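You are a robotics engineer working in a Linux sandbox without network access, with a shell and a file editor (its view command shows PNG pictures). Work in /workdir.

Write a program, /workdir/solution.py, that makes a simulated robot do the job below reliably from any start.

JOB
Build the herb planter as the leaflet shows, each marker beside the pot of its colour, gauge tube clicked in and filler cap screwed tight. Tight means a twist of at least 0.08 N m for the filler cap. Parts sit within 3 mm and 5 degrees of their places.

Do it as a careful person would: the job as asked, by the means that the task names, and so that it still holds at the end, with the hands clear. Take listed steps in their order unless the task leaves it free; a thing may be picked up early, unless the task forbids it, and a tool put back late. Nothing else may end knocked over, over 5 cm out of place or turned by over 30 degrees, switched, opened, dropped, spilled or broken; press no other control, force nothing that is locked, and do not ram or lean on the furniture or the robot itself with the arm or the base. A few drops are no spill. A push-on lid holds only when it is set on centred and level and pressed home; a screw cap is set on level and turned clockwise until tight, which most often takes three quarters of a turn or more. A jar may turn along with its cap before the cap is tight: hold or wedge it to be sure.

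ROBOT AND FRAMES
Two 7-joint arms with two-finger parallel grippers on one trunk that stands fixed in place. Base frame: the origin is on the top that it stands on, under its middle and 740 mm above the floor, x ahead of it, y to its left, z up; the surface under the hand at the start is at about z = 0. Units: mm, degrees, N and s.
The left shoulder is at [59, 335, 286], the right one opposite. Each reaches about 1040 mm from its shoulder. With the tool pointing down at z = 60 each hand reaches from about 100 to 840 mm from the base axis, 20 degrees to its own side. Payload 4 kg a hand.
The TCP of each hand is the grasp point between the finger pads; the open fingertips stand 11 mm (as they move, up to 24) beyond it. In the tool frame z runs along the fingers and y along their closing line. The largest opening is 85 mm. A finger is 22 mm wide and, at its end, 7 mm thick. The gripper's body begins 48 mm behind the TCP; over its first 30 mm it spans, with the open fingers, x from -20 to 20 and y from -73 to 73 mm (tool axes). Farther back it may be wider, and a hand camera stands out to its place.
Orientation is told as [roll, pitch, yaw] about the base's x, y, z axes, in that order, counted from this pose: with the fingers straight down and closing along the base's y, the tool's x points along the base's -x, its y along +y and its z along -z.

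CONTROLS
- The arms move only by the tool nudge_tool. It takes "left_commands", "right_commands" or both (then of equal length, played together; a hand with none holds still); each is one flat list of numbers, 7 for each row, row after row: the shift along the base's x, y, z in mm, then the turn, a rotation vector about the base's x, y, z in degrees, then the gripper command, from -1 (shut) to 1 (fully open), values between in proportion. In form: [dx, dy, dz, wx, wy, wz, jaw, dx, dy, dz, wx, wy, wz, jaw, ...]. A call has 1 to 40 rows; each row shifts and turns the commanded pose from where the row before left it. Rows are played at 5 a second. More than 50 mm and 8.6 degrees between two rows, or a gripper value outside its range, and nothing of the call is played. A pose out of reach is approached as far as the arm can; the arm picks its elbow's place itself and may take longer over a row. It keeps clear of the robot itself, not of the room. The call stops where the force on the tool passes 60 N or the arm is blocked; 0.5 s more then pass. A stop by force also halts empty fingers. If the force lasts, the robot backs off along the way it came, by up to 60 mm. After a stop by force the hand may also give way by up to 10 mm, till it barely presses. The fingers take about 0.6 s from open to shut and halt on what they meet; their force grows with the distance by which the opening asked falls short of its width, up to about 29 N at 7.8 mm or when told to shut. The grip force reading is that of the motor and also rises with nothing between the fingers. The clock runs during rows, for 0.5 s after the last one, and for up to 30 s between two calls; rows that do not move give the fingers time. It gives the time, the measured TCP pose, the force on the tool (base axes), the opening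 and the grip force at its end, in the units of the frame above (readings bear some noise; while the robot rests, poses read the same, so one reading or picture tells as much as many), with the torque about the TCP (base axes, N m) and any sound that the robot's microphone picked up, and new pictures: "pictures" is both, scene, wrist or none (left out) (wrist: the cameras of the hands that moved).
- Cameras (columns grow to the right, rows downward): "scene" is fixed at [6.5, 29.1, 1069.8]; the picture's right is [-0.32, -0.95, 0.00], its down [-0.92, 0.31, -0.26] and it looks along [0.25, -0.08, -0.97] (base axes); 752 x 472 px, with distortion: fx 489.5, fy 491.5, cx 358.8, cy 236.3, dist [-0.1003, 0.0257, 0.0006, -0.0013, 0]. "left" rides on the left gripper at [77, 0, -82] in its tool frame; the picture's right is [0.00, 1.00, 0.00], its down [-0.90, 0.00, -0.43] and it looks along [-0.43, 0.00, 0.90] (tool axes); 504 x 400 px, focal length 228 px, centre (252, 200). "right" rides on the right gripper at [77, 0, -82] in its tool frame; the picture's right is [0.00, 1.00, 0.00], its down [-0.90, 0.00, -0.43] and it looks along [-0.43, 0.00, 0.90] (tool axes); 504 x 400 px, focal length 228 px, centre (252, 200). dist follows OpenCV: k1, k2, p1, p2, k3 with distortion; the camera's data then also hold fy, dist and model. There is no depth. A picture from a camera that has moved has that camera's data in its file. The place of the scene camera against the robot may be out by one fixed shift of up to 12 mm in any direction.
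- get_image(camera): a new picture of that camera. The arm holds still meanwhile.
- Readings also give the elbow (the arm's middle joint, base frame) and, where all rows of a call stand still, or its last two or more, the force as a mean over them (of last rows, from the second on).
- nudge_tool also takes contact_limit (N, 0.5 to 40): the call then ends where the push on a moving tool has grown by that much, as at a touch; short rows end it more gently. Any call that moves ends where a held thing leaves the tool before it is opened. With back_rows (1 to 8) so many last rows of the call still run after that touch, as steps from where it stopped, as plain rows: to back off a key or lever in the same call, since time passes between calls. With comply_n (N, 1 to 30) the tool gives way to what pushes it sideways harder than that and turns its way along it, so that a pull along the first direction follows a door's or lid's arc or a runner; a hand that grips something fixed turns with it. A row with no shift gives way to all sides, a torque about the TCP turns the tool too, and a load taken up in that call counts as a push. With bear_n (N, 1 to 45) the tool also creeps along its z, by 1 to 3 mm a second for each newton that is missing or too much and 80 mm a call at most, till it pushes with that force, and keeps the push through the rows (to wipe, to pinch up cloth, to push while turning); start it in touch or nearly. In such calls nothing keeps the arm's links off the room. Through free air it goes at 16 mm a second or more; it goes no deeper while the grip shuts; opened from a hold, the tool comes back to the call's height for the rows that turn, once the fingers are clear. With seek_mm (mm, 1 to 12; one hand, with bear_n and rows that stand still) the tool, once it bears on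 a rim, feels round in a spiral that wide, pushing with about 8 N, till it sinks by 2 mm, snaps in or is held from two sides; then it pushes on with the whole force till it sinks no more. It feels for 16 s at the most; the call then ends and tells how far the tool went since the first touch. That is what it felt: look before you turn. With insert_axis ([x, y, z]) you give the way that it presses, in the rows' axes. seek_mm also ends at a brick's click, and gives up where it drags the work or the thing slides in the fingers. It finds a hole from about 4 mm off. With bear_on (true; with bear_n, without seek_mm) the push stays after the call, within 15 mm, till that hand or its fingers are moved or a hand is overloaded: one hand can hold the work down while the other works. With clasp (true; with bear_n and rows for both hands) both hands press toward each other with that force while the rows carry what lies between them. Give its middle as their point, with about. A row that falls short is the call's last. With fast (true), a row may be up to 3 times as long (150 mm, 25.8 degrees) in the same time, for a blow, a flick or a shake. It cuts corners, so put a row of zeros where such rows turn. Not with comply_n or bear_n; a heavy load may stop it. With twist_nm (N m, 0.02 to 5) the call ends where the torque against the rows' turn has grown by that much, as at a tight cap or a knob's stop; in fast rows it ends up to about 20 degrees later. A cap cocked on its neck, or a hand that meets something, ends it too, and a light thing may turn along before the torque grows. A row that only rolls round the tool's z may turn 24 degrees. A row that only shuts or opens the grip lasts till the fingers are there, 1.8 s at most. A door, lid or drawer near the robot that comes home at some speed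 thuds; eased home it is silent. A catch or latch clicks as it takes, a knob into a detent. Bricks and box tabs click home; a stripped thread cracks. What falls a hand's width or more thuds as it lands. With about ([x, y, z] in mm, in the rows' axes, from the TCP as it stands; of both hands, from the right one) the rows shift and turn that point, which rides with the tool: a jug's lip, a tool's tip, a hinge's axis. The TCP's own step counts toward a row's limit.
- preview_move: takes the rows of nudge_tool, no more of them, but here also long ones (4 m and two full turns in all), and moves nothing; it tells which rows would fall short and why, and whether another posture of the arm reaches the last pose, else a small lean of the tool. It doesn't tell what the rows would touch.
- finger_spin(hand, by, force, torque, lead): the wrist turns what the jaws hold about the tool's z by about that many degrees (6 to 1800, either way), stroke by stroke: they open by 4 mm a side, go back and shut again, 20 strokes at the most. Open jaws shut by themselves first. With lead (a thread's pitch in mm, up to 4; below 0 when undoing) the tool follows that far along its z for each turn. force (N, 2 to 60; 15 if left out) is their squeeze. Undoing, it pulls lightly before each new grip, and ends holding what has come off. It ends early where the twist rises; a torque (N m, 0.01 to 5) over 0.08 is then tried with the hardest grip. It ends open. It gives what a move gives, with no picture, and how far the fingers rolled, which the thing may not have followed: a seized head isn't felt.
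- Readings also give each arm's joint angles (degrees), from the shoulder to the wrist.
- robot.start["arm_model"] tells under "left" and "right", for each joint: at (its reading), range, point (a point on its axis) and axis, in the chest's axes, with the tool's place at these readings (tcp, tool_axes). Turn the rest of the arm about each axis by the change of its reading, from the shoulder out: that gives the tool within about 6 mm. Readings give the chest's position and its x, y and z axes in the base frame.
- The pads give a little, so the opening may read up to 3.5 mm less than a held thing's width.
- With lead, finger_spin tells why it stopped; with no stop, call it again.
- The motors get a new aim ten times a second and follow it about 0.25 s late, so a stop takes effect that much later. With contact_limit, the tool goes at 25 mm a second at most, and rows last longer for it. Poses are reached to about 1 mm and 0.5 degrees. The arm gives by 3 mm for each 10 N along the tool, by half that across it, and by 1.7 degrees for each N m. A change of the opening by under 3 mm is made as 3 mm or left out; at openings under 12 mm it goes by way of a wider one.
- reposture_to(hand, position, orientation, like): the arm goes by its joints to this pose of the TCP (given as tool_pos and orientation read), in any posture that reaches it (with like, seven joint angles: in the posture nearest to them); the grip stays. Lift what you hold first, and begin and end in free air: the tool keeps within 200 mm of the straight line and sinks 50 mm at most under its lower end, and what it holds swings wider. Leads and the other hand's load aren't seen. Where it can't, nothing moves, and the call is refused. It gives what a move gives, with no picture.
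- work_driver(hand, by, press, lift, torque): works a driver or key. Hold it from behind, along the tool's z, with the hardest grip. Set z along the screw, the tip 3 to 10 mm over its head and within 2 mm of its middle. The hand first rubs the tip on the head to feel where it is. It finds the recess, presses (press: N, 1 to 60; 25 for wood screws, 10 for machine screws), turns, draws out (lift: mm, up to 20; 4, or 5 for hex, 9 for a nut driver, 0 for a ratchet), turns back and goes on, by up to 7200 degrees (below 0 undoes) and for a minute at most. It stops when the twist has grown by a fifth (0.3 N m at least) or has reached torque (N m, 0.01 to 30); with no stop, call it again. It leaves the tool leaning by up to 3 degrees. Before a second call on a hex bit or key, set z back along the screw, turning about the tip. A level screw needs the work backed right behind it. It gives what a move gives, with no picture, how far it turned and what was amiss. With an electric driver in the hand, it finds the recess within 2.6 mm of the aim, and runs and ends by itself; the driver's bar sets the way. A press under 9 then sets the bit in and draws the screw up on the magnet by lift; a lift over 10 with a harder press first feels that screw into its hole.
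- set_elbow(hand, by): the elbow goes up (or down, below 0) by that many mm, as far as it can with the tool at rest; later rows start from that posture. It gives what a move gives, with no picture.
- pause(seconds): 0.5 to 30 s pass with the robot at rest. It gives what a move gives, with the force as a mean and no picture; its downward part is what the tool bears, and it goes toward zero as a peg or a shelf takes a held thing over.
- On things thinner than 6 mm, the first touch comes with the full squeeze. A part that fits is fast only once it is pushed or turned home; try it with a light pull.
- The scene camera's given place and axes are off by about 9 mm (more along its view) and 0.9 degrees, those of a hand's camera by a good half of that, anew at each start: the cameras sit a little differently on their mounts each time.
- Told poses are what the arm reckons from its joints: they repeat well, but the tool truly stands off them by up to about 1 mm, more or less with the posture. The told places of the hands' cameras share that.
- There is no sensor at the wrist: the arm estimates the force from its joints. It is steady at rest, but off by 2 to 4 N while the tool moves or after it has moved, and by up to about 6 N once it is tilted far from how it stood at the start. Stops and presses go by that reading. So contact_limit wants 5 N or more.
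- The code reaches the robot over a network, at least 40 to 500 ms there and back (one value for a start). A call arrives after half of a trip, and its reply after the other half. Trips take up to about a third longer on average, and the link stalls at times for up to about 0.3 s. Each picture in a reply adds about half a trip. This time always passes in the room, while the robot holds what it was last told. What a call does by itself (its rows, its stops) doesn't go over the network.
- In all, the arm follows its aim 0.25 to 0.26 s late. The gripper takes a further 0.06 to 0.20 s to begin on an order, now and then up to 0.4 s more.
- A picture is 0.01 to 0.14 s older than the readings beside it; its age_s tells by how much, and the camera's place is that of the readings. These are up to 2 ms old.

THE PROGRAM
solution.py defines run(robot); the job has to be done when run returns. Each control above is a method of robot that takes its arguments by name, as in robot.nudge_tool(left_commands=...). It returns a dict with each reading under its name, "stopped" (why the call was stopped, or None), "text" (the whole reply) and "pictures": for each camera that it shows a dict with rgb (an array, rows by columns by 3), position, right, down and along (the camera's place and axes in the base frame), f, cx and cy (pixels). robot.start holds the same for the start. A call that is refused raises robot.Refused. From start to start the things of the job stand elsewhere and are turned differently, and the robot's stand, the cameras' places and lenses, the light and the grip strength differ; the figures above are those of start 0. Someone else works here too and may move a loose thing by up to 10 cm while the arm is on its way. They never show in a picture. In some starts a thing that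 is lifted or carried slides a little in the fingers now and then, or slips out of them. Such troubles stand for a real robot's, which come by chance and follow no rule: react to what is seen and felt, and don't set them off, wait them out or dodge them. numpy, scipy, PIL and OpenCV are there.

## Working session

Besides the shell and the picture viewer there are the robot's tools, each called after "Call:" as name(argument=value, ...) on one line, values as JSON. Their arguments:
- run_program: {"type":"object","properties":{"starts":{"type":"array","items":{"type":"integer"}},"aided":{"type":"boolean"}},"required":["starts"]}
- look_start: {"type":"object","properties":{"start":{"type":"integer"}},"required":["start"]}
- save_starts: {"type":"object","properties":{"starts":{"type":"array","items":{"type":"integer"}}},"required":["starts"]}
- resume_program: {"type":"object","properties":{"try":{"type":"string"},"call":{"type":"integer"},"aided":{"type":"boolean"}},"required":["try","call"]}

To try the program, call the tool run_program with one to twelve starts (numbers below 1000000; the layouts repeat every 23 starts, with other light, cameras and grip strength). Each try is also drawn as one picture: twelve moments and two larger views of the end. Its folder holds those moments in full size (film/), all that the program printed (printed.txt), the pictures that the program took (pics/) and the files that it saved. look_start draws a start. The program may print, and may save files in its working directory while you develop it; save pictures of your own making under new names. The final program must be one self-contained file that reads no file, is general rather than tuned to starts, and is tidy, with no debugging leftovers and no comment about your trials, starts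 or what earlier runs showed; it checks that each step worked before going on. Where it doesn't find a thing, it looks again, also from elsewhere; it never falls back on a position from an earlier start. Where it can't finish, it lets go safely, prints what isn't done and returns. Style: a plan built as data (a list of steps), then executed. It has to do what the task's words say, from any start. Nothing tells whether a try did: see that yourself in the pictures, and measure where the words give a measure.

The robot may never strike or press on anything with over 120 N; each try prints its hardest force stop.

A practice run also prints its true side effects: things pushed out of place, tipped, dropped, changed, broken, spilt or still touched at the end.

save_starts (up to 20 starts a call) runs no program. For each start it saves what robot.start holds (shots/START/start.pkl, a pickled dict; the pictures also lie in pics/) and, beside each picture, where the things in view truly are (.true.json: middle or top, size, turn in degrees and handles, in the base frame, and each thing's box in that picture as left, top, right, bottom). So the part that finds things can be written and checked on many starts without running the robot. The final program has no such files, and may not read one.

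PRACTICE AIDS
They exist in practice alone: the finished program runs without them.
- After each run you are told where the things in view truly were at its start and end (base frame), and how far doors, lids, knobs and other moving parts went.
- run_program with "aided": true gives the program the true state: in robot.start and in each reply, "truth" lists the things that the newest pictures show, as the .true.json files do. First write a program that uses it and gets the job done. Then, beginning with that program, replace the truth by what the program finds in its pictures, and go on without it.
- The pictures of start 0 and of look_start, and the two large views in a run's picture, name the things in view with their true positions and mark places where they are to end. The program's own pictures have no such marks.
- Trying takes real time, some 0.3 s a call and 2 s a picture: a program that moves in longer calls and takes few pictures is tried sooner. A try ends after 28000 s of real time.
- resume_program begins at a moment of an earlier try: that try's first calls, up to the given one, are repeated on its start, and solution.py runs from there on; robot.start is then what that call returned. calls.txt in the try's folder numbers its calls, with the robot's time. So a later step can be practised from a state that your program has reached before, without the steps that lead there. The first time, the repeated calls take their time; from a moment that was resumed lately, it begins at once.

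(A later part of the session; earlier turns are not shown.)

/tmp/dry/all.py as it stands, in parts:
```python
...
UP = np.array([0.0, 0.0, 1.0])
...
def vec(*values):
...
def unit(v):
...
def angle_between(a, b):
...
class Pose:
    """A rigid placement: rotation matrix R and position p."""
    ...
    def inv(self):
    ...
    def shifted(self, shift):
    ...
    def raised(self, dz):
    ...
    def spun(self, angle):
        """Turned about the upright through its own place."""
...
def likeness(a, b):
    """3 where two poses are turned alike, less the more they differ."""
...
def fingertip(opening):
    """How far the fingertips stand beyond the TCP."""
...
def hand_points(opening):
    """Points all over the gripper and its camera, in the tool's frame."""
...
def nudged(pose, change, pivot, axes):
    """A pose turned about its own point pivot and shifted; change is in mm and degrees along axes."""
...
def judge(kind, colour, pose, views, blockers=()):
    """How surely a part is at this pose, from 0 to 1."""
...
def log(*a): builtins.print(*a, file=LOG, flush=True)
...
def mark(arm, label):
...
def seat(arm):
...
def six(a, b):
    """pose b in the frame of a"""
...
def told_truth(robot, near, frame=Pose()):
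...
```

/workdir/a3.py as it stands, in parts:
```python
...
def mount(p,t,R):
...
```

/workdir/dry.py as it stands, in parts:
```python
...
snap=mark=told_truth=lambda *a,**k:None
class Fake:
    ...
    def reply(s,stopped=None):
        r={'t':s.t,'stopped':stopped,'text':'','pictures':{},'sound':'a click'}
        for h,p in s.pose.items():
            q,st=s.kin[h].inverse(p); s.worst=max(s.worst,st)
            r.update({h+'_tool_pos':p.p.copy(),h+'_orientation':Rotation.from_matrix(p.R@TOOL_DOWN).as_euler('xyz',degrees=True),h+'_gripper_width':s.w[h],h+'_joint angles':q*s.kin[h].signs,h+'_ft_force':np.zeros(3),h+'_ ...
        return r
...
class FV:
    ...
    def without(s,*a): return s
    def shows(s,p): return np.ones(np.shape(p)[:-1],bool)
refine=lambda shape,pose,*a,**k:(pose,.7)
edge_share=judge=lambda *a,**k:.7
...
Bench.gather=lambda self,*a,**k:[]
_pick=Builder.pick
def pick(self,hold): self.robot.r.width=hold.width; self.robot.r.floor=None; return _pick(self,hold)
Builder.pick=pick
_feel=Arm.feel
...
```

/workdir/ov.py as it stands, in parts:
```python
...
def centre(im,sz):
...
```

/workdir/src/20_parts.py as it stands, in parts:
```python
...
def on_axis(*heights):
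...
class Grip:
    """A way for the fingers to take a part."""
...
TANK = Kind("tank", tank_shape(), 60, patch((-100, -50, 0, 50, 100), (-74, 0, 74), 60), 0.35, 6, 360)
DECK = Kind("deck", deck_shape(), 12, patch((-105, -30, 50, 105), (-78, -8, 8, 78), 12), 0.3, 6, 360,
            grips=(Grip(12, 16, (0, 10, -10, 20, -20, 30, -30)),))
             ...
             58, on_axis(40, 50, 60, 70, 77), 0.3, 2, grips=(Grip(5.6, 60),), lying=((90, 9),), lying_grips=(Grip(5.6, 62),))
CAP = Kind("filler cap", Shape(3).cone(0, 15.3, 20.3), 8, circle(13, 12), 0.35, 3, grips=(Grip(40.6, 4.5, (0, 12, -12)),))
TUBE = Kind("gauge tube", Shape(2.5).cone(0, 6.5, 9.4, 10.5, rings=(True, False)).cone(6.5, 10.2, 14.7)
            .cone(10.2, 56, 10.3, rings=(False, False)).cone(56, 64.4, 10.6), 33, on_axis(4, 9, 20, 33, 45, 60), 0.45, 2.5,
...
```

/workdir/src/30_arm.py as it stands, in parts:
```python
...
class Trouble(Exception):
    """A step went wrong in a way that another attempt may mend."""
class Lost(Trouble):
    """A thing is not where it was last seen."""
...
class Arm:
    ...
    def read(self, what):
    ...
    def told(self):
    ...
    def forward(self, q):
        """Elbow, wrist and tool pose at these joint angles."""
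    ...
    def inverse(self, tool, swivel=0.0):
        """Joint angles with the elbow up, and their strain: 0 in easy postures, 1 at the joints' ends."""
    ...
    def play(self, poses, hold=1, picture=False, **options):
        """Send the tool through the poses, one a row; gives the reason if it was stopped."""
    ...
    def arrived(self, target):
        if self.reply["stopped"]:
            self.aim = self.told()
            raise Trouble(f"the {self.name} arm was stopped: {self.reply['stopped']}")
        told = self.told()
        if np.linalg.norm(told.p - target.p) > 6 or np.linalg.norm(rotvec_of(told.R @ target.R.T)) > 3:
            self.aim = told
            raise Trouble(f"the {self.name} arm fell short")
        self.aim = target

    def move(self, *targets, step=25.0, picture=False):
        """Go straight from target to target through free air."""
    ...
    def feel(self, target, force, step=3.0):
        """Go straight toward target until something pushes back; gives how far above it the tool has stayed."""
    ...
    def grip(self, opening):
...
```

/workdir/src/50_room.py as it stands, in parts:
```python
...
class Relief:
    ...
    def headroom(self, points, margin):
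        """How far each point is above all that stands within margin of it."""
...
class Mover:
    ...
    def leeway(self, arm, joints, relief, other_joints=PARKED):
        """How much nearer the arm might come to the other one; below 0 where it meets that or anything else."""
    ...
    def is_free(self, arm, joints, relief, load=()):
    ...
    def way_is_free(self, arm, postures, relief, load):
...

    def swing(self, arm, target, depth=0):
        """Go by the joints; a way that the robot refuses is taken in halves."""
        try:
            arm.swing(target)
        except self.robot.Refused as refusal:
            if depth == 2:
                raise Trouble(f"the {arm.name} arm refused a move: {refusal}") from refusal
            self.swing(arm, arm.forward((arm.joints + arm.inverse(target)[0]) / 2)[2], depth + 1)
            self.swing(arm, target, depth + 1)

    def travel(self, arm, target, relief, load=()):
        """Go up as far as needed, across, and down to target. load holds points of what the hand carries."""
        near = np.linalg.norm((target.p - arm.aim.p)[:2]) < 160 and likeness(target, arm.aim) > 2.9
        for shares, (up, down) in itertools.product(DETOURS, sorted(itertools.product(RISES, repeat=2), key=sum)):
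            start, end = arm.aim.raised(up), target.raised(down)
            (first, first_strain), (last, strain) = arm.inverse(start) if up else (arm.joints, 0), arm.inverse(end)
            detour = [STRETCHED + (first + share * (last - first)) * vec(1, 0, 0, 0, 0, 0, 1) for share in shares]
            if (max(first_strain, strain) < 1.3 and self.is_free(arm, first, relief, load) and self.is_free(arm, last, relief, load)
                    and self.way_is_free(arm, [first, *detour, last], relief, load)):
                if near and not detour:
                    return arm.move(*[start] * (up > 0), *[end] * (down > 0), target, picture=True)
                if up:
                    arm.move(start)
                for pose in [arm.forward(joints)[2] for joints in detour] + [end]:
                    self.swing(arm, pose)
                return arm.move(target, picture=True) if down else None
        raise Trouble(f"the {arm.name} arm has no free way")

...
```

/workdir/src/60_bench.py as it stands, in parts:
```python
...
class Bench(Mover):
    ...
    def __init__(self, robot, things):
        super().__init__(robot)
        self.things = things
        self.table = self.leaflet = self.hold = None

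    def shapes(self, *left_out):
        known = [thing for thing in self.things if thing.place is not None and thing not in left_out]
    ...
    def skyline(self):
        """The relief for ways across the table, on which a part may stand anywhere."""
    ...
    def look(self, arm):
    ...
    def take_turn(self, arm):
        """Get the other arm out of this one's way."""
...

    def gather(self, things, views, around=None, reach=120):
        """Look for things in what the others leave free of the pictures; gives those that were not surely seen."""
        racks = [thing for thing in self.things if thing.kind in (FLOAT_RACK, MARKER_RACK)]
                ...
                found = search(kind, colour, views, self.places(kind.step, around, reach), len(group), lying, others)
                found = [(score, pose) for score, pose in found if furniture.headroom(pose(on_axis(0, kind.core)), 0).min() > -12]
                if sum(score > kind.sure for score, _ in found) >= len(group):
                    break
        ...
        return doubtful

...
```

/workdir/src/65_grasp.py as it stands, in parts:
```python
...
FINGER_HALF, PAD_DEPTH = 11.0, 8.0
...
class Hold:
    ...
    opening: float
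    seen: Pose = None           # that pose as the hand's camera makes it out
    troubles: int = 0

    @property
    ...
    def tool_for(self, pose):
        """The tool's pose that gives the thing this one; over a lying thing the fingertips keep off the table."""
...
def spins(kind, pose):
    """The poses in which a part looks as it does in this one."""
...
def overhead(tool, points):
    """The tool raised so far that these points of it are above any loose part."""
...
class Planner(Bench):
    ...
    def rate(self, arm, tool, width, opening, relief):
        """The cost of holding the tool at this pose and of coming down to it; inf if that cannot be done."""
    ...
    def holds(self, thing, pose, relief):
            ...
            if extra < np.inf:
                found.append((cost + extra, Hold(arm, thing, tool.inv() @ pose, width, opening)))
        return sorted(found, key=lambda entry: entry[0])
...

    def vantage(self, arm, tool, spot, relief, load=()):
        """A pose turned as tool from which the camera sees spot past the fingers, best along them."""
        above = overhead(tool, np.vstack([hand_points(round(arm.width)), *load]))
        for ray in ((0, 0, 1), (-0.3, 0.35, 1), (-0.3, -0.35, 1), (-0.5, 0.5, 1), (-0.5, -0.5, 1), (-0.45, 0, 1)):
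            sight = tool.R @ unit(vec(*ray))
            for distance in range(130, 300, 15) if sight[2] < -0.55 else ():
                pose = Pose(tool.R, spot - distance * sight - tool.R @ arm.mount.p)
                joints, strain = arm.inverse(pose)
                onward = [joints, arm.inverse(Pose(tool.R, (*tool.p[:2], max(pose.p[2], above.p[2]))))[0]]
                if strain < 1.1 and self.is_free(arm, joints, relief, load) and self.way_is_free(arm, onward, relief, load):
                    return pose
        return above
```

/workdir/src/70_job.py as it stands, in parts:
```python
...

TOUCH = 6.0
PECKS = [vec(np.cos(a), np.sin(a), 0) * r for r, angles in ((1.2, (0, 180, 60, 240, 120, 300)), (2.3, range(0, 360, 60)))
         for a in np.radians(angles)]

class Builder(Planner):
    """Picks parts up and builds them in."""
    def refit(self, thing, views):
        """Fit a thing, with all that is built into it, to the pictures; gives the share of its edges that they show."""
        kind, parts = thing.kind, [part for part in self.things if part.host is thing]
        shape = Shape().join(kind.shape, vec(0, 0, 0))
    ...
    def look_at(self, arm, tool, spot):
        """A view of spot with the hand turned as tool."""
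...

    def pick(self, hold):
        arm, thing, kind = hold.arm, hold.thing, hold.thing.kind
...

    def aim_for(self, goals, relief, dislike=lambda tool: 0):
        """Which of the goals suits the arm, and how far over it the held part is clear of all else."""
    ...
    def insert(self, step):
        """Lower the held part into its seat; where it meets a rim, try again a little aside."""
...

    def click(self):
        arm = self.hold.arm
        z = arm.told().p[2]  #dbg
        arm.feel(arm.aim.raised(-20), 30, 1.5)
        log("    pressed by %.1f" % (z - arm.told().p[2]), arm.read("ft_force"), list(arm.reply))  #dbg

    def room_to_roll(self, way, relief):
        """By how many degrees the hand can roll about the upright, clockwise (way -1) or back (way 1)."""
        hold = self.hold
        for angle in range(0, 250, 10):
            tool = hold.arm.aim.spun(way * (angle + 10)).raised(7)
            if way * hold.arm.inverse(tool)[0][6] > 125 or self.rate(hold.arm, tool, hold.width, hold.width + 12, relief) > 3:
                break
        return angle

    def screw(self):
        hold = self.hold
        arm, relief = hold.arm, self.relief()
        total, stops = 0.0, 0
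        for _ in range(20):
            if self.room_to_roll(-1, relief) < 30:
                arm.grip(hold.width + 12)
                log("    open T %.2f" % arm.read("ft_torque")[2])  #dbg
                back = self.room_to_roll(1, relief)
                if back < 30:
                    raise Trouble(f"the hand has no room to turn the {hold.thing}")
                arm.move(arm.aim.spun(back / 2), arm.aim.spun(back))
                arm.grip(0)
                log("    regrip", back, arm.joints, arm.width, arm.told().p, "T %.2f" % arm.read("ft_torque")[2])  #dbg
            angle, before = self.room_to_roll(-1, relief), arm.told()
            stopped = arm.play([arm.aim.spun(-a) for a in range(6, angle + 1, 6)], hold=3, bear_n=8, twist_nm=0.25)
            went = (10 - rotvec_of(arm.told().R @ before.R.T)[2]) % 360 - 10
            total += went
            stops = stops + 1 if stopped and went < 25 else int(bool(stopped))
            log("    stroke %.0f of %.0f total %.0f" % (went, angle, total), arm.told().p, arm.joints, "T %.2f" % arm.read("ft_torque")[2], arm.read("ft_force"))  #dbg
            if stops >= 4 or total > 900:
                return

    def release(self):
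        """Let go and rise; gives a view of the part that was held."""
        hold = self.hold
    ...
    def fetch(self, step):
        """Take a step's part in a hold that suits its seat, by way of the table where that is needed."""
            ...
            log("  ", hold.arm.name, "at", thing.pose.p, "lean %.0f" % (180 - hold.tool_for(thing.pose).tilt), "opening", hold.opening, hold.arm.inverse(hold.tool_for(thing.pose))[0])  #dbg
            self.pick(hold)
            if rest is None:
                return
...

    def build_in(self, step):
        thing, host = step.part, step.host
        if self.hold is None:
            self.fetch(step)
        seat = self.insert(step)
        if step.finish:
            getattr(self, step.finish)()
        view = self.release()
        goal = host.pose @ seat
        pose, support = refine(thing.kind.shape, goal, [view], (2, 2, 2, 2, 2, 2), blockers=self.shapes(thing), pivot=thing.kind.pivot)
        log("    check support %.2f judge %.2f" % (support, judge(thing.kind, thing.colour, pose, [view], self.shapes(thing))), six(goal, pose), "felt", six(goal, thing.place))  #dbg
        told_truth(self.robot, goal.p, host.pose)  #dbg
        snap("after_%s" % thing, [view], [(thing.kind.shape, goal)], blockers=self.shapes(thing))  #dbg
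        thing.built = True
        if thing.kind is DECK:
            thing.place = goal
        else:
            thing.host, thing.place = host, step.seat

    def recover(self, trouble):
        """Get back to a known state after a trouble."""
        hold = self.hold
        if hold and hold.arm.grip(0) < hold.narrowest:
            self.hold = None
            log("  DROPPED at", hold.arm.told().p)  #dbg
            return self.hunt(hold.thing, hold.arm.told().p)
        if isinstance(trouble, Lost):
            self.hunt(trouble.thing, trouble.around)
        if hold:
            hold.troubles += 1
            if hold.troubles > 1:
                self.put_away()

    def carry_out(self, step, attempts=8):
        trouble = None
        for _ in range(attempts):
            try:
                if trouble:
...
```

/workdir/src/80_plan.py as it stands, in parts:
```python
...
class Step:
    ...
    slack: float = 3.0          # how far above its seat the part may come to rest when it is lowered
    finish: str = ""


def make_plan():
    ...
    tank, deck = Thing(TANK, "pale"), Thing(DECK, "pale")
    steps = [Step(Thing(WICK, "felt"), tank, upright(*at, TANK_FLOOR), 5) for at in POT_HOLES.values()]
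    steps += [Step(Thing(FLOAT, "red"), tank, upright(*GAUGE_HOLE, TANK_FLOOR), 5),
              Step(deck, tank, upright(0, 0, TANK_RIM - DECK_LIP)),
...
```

View /workdir/v/b.png

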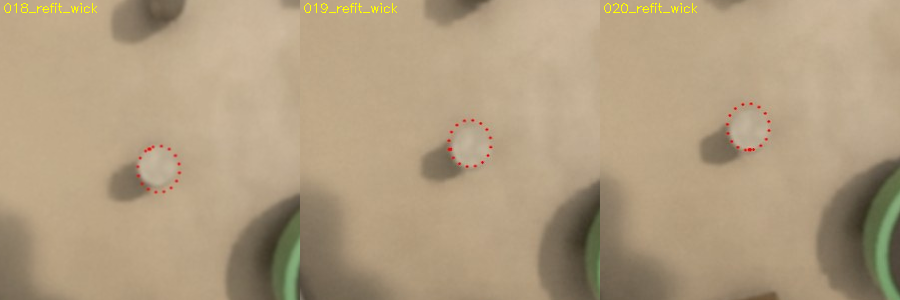

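View /workdir/v/a.png

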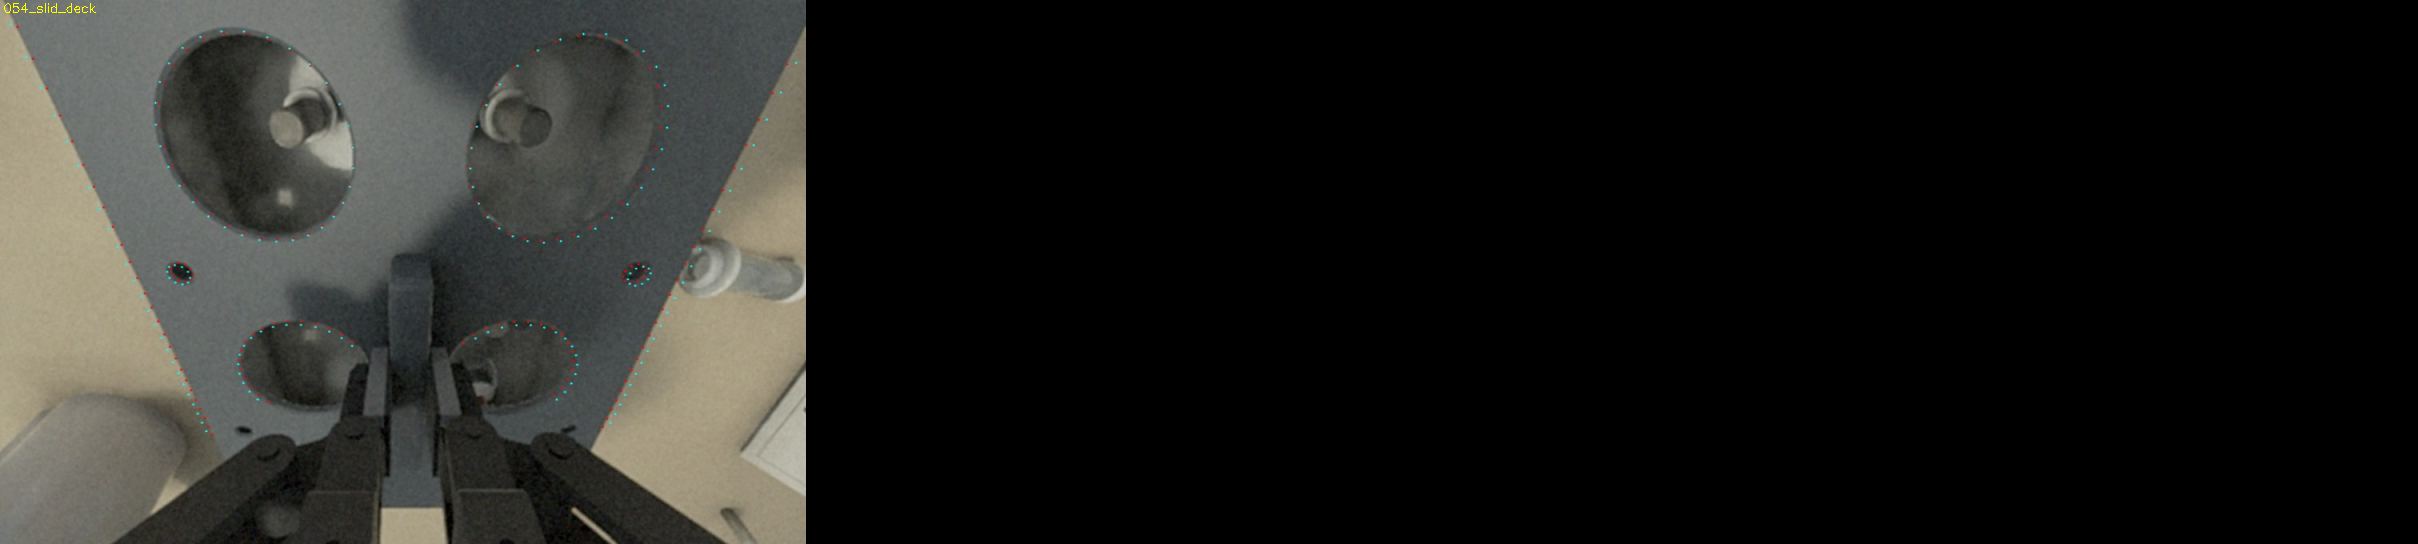

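```bash
cd /workdir && cp -r src old/src_ctx4 && python3 - <<'E'
def sub(p,old,new,count=1):
    s=open(p).read(); assert s.count(old)>=1,(p,old); open(p,'w').write(s.replace(old,new) if count==0 else s.replace(old,new,count))
def between(p,a,b,new):
    s=open(p).read(); i=s.index(a); j=s.index(b,i) if b else len(s); open(p,'w').write(s[:i]+new+s[j:])
# arm
sub('src/30_arm.py','''            self.aim = told
            raise Trouble(f"the {self.name} arm fell short")''','''            self.aim = told
            log("   short", target.p, six(target, told), self.joints, self.inverse(target))  #dbg
            raise Trouble(f"the {self.name} arm fell short")''')
between('src/50_room.py','    def swing(self, arm, target, depth=0):','    def travel(','''    def swing(self, arm, target, depth=0):
        """Go by the joints; a way that the robot refuses is taken in halves, and at last in straight pieces."""
        try:
            arm.swing(target)
        except self.robot.Refused:
            log("   refused", arm.joints, arm.inverse(target), target.p)  #dbg
            if depth == 2:
                return arm.move(target)
            self.swing(arm, arm.forward((arm.joints + arm.inverse(target)[0]) / 2)[2], depth + 1)
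            self.swing(arm, target, depth + 1)

''')
between('src/65_grasp.py','    def vantage(',None,'''    def vantage(self, arm, tool, spot, relief, load=()):
        """A pose turned as tool from which the camera sees spot past the fingers, from a little aside."""
        above = overhead(tool, np.vstack([hand_points(round(arm.width)), *load]))
        for ray in ((0, 0, 1), (-0.3, 0, 1), (-0.3, 0.35, 1), (-0.3, -0.35, 1), (-0.5, 0.5, 1), (-0.5, -0.5, 1), (-0.45, 0, 1)):
            sight = tool.R @ unit(vec(*ray))
            for distance in range(130, 300, 15) if 15 < angle_between(sight, -UP) < 57 else ():
                pose = Pose(tool.R, spot - distance * sight - tool.R @ arm.mount.p)
                joints, strain = arm.inverse(pose)
                onward = [joints, arm.inverse(Pose(tool.R, (*tool.p[:2], max(pose.p[2], above.p[2]))))[0]]
                if (strain < 1.1 and self.leeway(arm, joints, relief) > 25 and self.is_free(arm, joints, relief, load)
                        and self.way_is_free(arm, onward, relief, load)):
                    return pose
        return above
''')
sub('src/65_grasp.py','''    seen: Pose = None           # that pose as the hand's camera makes it out
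''','''    seen: Pose = None           # that pose as the hand's camera makes it out
    level: bool = True          # whether the thing stood upright when it was taken
''')
sub('src/65_grasp.py','Hold(arm, thing, tool.inv() @ pose, width, opening)','Hold(arm, thing, tool.inv() @ pose, width, opening, level=pose.tilt < 30)')
sub('src/20_parts.py','grips=(Grip(40.6, 4.5, (0, 12, -12)),))','\n           grips=(Grip(40.6, 4.5, (0,)), Grip(40.6, 4.5, (12, -12), cost=3)))')
sub('src/20_parts.py','0.35, 3, \n','0.35, 3,\n')
# ghosts
sub('src/60_bench.py','''        self.table = self.leaflet = self.hold = None
''','''        self.table = self.leaflet = self.hold = None
        self.ghosts = []        # kinds and places where a close look found nothing
''')
sub('src/60_bench.py','''                found = [(score, pose) for score, pose in found if furniture.headroom(pose(on_axis(0, kind.core)), 0).min() > -12]
''','''                found = sorted(((score * self.credit(kind, pose), pose) for score, pose in found
                                if furniture.headroom(pose(on_axis(0, kind.core)), 0).min() > -12), key=lambda entry: -entry[0])
''')
sub('src/60_bench.py','''    def gather(self,''','''    def credit(self, kind, pose):
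        """How far a sighting at this pose is to be believed."""
        return 0.7 ** sum(kind is other and np.linalg.norm(pose(kind.pivot) - spot) < 15 for other, spot in self.ghosts)

    def gather(self,''')

J='src/70_job.py'
between(J,'    def pick(self, hold):','    def aim_for(','''    def approach(self, hold):
        """Look at a thing from aside and from just above; gives the rise from which the fingers can go down round it."""
        arm, thing, kind = hold.arm, hold.thing, hold.thing.kind
        self.take_turn(arm)
        planned = thing.pose
        views = [self.look_at(arm, hold.tool_for(planned), planned(kind.pivot))]
        self.refit(thing, views)
        share = edge_share(kind.shape, thing.pose, views, self.shapes(thing))
        log("    judge %.2f (%.2f)" % (share, judge(kind, thing.colour, thing.pose, views, self.shapes(thing))))  #dbg
        if share < kind.sure + 0.1:
            self.ghosts.append((kind, planned(kind.pivot)))
            raise Lost(thing, planned(kind.pivot))
        thing.place = max(spins(kind, thing.pose), key=lambda pose: likeness(pose, planned))
        if np.linalg.norm(thing.pose(kind.pivot) - planned(kind.pivot)) > 8 or likeness(thing.pose, planned) < 2.97:
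            raise Trouble(f"the {thing} is not where it was")

        arm.opening = hold.opening
        top = thing.pose(kind.hull)[:, 2].max()
        rise = top + 8 - hold.tool_for(thing.pose)(hand_points(round(hold.width)))[:, 2].min()
        self.travel(arm, hold.tool_for(thing.pose).raised(rise), self.skyline())
        mark(arm, "over")  #dbg
        views.append(self.look(arm))
        self.refit(thing, views)
        share = edge_share(kind.shape, thing.pose, views[-1:], self.shapes(thing))
        log("    share %.2f" % share)  #dbg
        told_truth(self.robot, thing.pose(kind.pivot), thing.pose)  #dbg
        if share < 0.2:
            raise Lost(thing, planned(kind.pivot))
        return rise

    def grasp(self, hold):
        arm, thing = hold.arm, hold.thing
        rise = self.approach(hold)
        tool = hold.tool_for(thing.pose)
        arm.move(tool.raised(rise), step=5)
        left = arm.feel(tool, 10)
        if left > 3:
            raise Trouble(f"the fingers met something beside the {thing}")
        arm.opening = 0.0
        arm.play([], hold=4, picture=True)
        mark(arm, "shut")  #dbg
        log("    shut on %.1f" % arm.width, "left %.1f" % left, six(tool, arm.told()))  #dbg
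        if not hold.narrowest < arm.width < hold.width + 2.5:
            width = arm.width
            arm.grip(hold.opening)
            raise Trouble(f"the fingers shut to {width:.0f} mm on the {thing}")
        view = self.look(arm)
        hold.inside = hold.inside.shifted(((view.tool.inv() @ thing.pose).p - hold.inside.p) * (1, 0, 1))   # the pads centre it
        hold.seen = self.fit_in_hand(hold, hold.inside, view, (3, 2, 1.5, 1.5), self.shapes(thing))[0]
        self.hold, thing.place = hold, None
        free = refine(thing.kind.shape, view.tool @ hold.inside, [view], (0.01, 2, 0, 0, 0, 0), (3, 2, 1.5, 1.5), self.shapes(thing), view.tool.R)  #dbg
        log("    in hand support %.2f" % free[1], "y %.1f" % ((view.tool.inv() @ free[0]).p - hold.inside.p)[1], six(hold.inside, hold.seen))  #dbg
        snap("shut_%s" % thing, [view], [(thing.kind.shape, view.tool @ hold.inside)])  #dbg

    @staticmethod
    def fit_in_hand(hold, inside, view, radii, blockers=()):
        """The pose in the tool's frame that the picture shows of a held part, free to slide down between the pads."""
        kind, pose = hold.thing.kind, view.tool @ inside
        if hold.level and kind is not DECK:
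            pose, support = refine(kind.shape, pose, [view], (0, 0, 5, 0, 0, 0), radii, blockers, pose.R)
        else:
            pad = inside.inv()(vec(0, 0, fingertip(hold.width) - PAD_DEPTH))
            pose, support = refine(kind.shape, pose, [view], (2, 0.3, 4, 0, 5, 0), radii, blockers, view.tool.R, pad)
        return view.tool.inv() @ pose, support

    def watch_hold(self, view):
        """See whether the held part has slid; gives the view without it."""
        hold = self.hold
        shape = hold.thing.kind.shape
        before = refine(shape, view.tool @ hold.seen, [view], (0,) * 6, (1.5,))[1]
        seen, support = self.fit_in_hand(hold, hold.seen, view, (8, 6, 4, 3, 2, 1.5))
        slid = seen @ hold.seen.inv() @ hold.inside
        log("    held %.2f / %.2f" % (before, support), "width", hold.arm.width, six(hold.inside, slid))  #dbg
        shift = (hold.inside.inv() @ slid).p
        if support > before + 0.12 and np.linalg.norm(shift) > 1 and not (hold.level and shift[2] > 0):
            log("    SLID")  #dbg
            snap("slid_%s" % hold.thing, [view], [(shape, view.tool @ seen), (shape, view.tool @ hold.seen)])  #dbg
            hold.inside, hold.seen = slid, seen
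        return view.without([(shape, view.tool @ hold.inside)])

''')
between(J,'    def click(self):','    def release(self):','''    def click(self):
        """Press the held part home."""
        arm = self.hold.arm
        z = arm.told().p[2]  #dbg
        arm.feel(arm.aim.raised(-20), 30, 1.5)
        log("    pressed by %.1f" % (z - arm.told().p[2]), arm.read("ft_force"), [k for k in arm.reply if not k.startswith(("left", "right"))])  #dbg
        if "click" not in arm.reply["text"]:
            raise Trouble(f"the {self.hold.thing} has not clicked in")

    def room_to_roll(self, way, relief):
        """By how many degrees the hand can roll about the upright, clockwise (way -1) or back (way 1)."""
        hold = self.hold
        for angle in range(0, 250, 10):
            tool = hold.arm.aim.spun(way * (angle + 10)).raised(25)
            if way * hold.arm.inverse(tool)[0][6] > 125 or self.rate(hold.arm, tool, hold.width, hold.width + 12, relief) > 5.5:
                break
        return angle

    def twist(self, angle, **options):
        """Roll clockwise, pressing lightly and following the thread; gives the reason if it was stopped."""
        arm = self.hold.arm
        start = arm.aim.raised(arm.told().p[2] - arm.aim.p[2] - PRESS)
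        turns = np.linspace(0, angle, int(np.ceil(angle / 4)) + 1)
        stopped = arm.play([start.spun(-a).raised(-a * LEAD / 360) for a in turns], hold=2, **options)
        log("    twist %.0f" % angle, "z %.1f" % arm.told().p[2], arm.joints, "T %.2f" % arm.read("ft_torque")[2], arm.read("ft_force"), "STOP" * bool(stopped))  #dbg
        return stopped

    def unhand(self):
        """Open the fingers round the cap; gives the twist that they held against it."""
        arm = self.hold.arm
        held = arm.read("ft_torque")[2]
        arm.play([arm.aim.raised(arm.told().p[2] - arm.aim.p[2])], hold=0)
        arm.grip(self.hold.width + 12)
        log("    unhand %.2f" % (held - arm.read("ft_torque")[2]), "z %.1f" % arm.told().p[2])  #dbg
        return held - arm.read("ft_torque")[2]

    def screw(self):
        """Turn the held cap clockwise, stroke by stroke, until it withstands a good twist."""
        arm, relief = self.hold.arm, self.relief()
        slack = arm.read("ft_torque")[2]
        for _ in range(32):
            room = self.room_to_roll(-1, relief)
            if room < 20:
                self.unhand()
                back = self.room_to_roll(1, relief)
                if back < 30:
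                    raise Trouble(f"the hand has no room to turn the {self.hold.thing}")
                arm.move(arm.aim.spun(back / 2), arm.aim.spun(back))
            elif self.twist(min(room, 60), twist_nm=0.15) or arm.read("ft_torque")[2] > slack + 0.15:
                self.twist(3)
                if self.unhand() > TIGHT:
                    return
            else:
                continue
            slack = arm.read("ft_torque")[2]
            arm.grip(0)
        raise Trouble(f"the {self.hold.thing} does not come tight")

''')
sub(J,'TOUCH = 6.0\n','TOUCH = 6.0\nLEAD, PRESS, TIGHT = 3.0, 3.0, 0.14     # the cap\'s thread in mm a turn, mm of push on it, and the twist to reach in N m\n')
sub(J,'''            self.pick(hold)
''','''            self.grasp(hold)
            hold.arm.move(hold.arm.aim.raised(24), step=8)
''')
between(J,'    def build_in(self, step):','    def recover(','''    def build_in(self, step):
        thing, host = step.part, step.host
        if step.placed is None:
            if self.hold is None:
                self.fetch(step)
            step.placed = self.insert(step)
        else:
            holds = self.holds(thing, thing.pose, self.relief(thing))
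            if not holds:
                raise Trouble(f"the {thing} cannot be reached in its place")
            self.grasp(holds[0][1])
        try:
            if step.finish:
                getattr(self, step.finish)()
        finally:
            view = self.release()
        if step.finish == "screw":
            self.settle(host, thing.pose.p, view)
        goal = host.pose @ step.placed
        pose, support = refine(thing.kind.shape, goal, [view], (2, 2, 2, 2, 2, 2), blockers=self.shapes(thing), pivot=thing.kind.pivot)
        log("    check support %.2f judge %.2f" % (support, judge(thing.kind, thing.colour, pose, [view], self.shapes(thing))), six(goal, pose), "felt", six(goal, thing.place))  #dbg
        told_truth(self.robot, goal.p, host.pose)  #dbg
        snap("after_%s" % thing, [view], [(thing.kind.shape, goal)], blockers=self.shapes(thing))  #dbg
        thing.built = True
        if thing.kind is DECK:
            thing.place, host.host, host.place = goal, thing, step.seat.inv()
        else:
            thing.host, thing.place = host, step.seat

    def settle(self, host, centre, view):
        """Find the host again, which may have turned along about this centre."""
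        turned = [nudged(host.pose, vec(0, 0, 0, 0, 0, -angle), host.pose.inv()(centre), np.eye(3)) for angle in range(0, 70, 2)]
        fits = [refine(host.kind.shape, pose, [view], (3, 3, 0, 0, 0, 2), (8, 5, 3, 2), self.shapes(*self.things)) for pose in turned]
        log("    settled", six(host.pose, max(fits, key=lambda fit: fit[1])[0]), "%.2f" % max(f[1] for f in fits))  #dbg
        host.place = max(fits, key=lambda fit: fit[1])[0]

''')
sub(J,'[part for part in self.things if part.host is thing]','[part for part in self.things if part.host is thing and part.kind is not TANK]')
sub('src/80_plan.py','''    finish: str = ""
''','''    finish: str = ""
    placed: Pose = None         # the seat as the part was turned when it went in
''')
sub('src/80_plan.py','TANK_FLOOR), 5) for','TANK_FLOOR), 8) for')
sub('src/80_plan.py','TANK_FLOOR), 5),','TANK_FLOOR), 8),')
s=open('dry.py').read().replace("_pick=Builder.pick","_pick=Builder.grasp").replace("Builder.pick=pick","Builder.grasp=pick").replace("'text':''","'text':'left_ click'").replace("refine=lambda shape,pose,*a,**k:(pose,.7)","refine=lambda shape,pose,*a,**k:(pose,.7)")
open('dry.py','w').write(s)
E
grep -n "self.shapes(thing, \*parts)" src/70_job.py | head -3; timeout 300 python3 dry.py 017_start0 | head; sed -n '/^STEP 6/,/^STEP 7/p' /tmp/dry/017_start0.txt | cut -c1-150 | head -40
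```

```text
22:        thing.place, support = refine(shape, thing.pose, views, spread, blockers=self.shapes(thing, *parts), pivot=kind.pivot)
24:        snap("refit_%s" % thing, views[-1:], [(shape, thing.place)], blockers=self.shapes(thing, *parts))  #dbg
017_start0 26s sim 837 strain 0.7 END 366 836.5258399255443 1.1 0.7 0.7 1.2 0.9 3.0 1.7 inf 2.5 0.1 3.0 0.8 2.0 0.5 0.0 0.8 0.5 1.7 1.5 1.5 1.3
STEP 6 filler cap call 128 t 208 cpu 4 real 4
   direct cost 1.73
   left at [ 444.9 -121.4    0.6] lean 0 opening 60.6 [-49.5  54.8   0.   72.7   0.   52.5  49.5]
    refit filler cap 1 support 0.70 moved [0. 0. 0. 0. 0. 0.] z 0.6
    judge 0.70 (0.70)
    refit filler cap 2 support 0.70 moved [0. 0. 0. 0. 0. 0.] z 0.6
    share 0.70
    shut on 40.6 left -0.0 [ 0.  0.  0. -0.  0. -0.]
    in hand support 0.70 y 0.0 [ 0.  0. -0.  0. -0. -0.]
    goal cost 0.15 rise 17 [-71.   54.6   0.   59.4  -0.   66.  116. ]
    held 0.70 / 0.70 width 40.6 [-0.  0.  0.  0. -0. -0.]
    refit deck 1 support 0.70 moved [0. 0. 0. 0. 0. 0.] z 53.1
    held 0.70 / 0.70 width 40.6 [ 0.  0.  0.  0. -0. -0.]
    refit deck 2 support 0.70 moved [0. 0. 0. 0. 0. 0.] z 53.1
    lowered [0. 0. 0.] left 0.0 off [ 0.  0.  0.  0.  0. -0.] F [0. 0. 0.]
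    twist 60 z 88.3 [-71.   54.9   0.   59.6  -0.   65.6  56. ] T 0.00 [0. 0. 0.] 
    twist 60 z 84.8 [-71.   55.1   0.   59.8  -0.   65.1  -4. ] T 0.00 [0. 0. 0.] 
    twist 60 z 81.3 [-71.   55.3   0.   59.9   0.   64.7 -64. ] T 0.00 [0. 0. 0.] 
    twist 60 z 77.8 [ -71.    55.6    0.    60.1    0.    64.3 -124. ] T 0.00 [0. 0. 0.] 
    unhand 0.00 z 77.8
    twist 60 z 74.3 [-71.   55.8   0.   60.3  -0.   63.9  56. ] T 0.00 [0. 0. 0.] 
    twist 60 z 70.8 [-71.   56.1   0.   60.5  -0.   63.5  -4. ] T 0.00 [0. 0. 0.] 
    twist 60 z 67.3 [-71.   56.3   0.   60.6   0.   63.1 -64. ] T 0.00 [0. 0. 0.] 
    twist 60 z 63.8 [ -71.    56.5    0.    60.8    0.    62.7 -124. ] T 0.00 [0. 0. 0.] 
    unhand 0.00 z 63.8
    twist 60 z 60.3 [-71.   56.8   0.   60.9  -0.   62.3  56. ] T 0.50 [0. 0. 0.] 
    twist 3 z 57.3 [-71.   57.    0.   61.1  -0.   61.9  53. ] T 0.50 [0. 0. 0.] 
    unhand 0.50 z 57.3
    open T 0.00
    settled [-0.  0.  0.  0.  0.  0.] 0.70
    check support 0.70 judge 0.70 [0. 0. 0. 0. 0. 0.] felt [ -0.   -0.  -34.5  -0.   -0.  -63. ]
STEP 7 gauge tube call 162 t 312 cpu 6 real 5
```

```bash
cd /workdir && ls && wc -l src/*.py && cat mk.sh && cat src/x_run.py
```

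```text
__pycache__
a1.py
a2.py
a3.py
a4.py
a5.py
a6.py
a7.py
b1.py
b2.py
b3.py
b4.py
b5.py
b6.py
b7.py
b8.py
b9.py
c1.py
dev.py
dims.py
dry.py
lib0.py
lib1.py
live.py
mk.sh
off.py
old
ov.py
pics
plot.py
resurvey.py
runs
runs_io.py
shots
solution.py
src
start0
summ.py
svcmp.py
tools.py
v
   193 src/10_geom.py
   120 src/20_parts.py
   152 src/30_arm.py
    34 src/35_hand.py
   276 src/40_sight.py
    77 src/45_search.py
   128 src/50_room.py
    13 src/55_table.py
   172 src/60_bench.py
   182 src/65_grasp.py
   337 src/70_job.py
    28 src/80_plan.py
    44 src/dbg.py
    35 src/x_high.py
    48 src/x_mech.py
    14 src/x_mech2.py
    29 src/x_mechlib.py
    21 src/x_prev.py
    36 src/x_run.py
    40 src/x_survey.py
    36 src/x_survey2.py
  2015 total
#!/bin/sh
# ./mk.sh [extra files]: development build;  ./mk.sh final: clean build
cd /workdir
if [ "$1" = final ]; then
  cat src/[1-9]*.py | python3 -c "
import sys,re
for l in sys.stdin:
    m=re.match(r'(\s*).*#dbg(?::(.*))?$',l)
    if not m: sys.stdout.write(l)
    elif m.group(2): sys.stdout.write(m.group(1)+m.group(2)+'\n')
" > solution.py
else cat src/[1-9]*.py src/dbg.py "$@" > solution.py; fi
python3 -m py_compile solution.py


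def state_of(b):
    return dict(table=(b.table.R, b.table.p), leaflet=(b.leaflet.R, b.leaflet.p), n=b.robot.n,
                arms=[(a.mount.R, a.mount.p, a.tint, a.opening) for a in b.arms],
                things=[(None if t.place is None else (t.place.R, t.place.p), b.things.index(t.host) if t.host else None, t.built) for t in b.things])
def restore(b, s):
    b.table, b.leaflet = Pose(*s['table']), Pose(*s['leaflet']); b.robot.n = s['n']
    for a, (R, p, tint, op) in zip(b.arms, s['arms']): a.mount, a.tint, a.calibrated, a.opening = Pose(R, p), tint, True, op
    for t, (pl, host, built) in zip(b.things, s['things']):
        t.place, t.host, t.built = None if pl is None else Pose(*pl), None if host is None else b.things[host], built
ATTEMPTS = 4
def run(robot):
    import signal
    try: signal.alarm(WATCHDOG + 120)
    except Exception: pass
    robot = Counted(robot)
    steps, things = make_plan()
    b = Builder(robot, things)
    if RESUME: restore(b, pickle.load(open('/workdir/runs/%s/state%02d.pkl' % RESUME, 'rb')))
    else: b.survey()
    for i, step in enumerate(steps):
        if step.part.built: continue
        pickle.dump(state_of(b), open('state%02d.pkl' % i, 'wb'))
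        if LAST < 0: log('SURVEYED', robot.n, robot.t, 'cpu %.0f real %.0f' % (time.process_time(), time.time() - T0)); return
        log('STEP', i, step.part, 'call', robot.n, 't %.0f cpu %.0f real %.0f' % (robot.t, time.process_time(), time.time() - T0))
        try: b.carry_out(step, ATTEMPTS)
        except Trouble as e:
            log('GIVEN UP', e)
            if step.part.kind is DECK: return
            try:
                if b.hold: b.put_away()
            except Trouble as e: log('STUCK', e); return
        if i == LAST: break
    for a in b.arms: b.take_turn(a)
    log('END', robot.n, robot.t)
```

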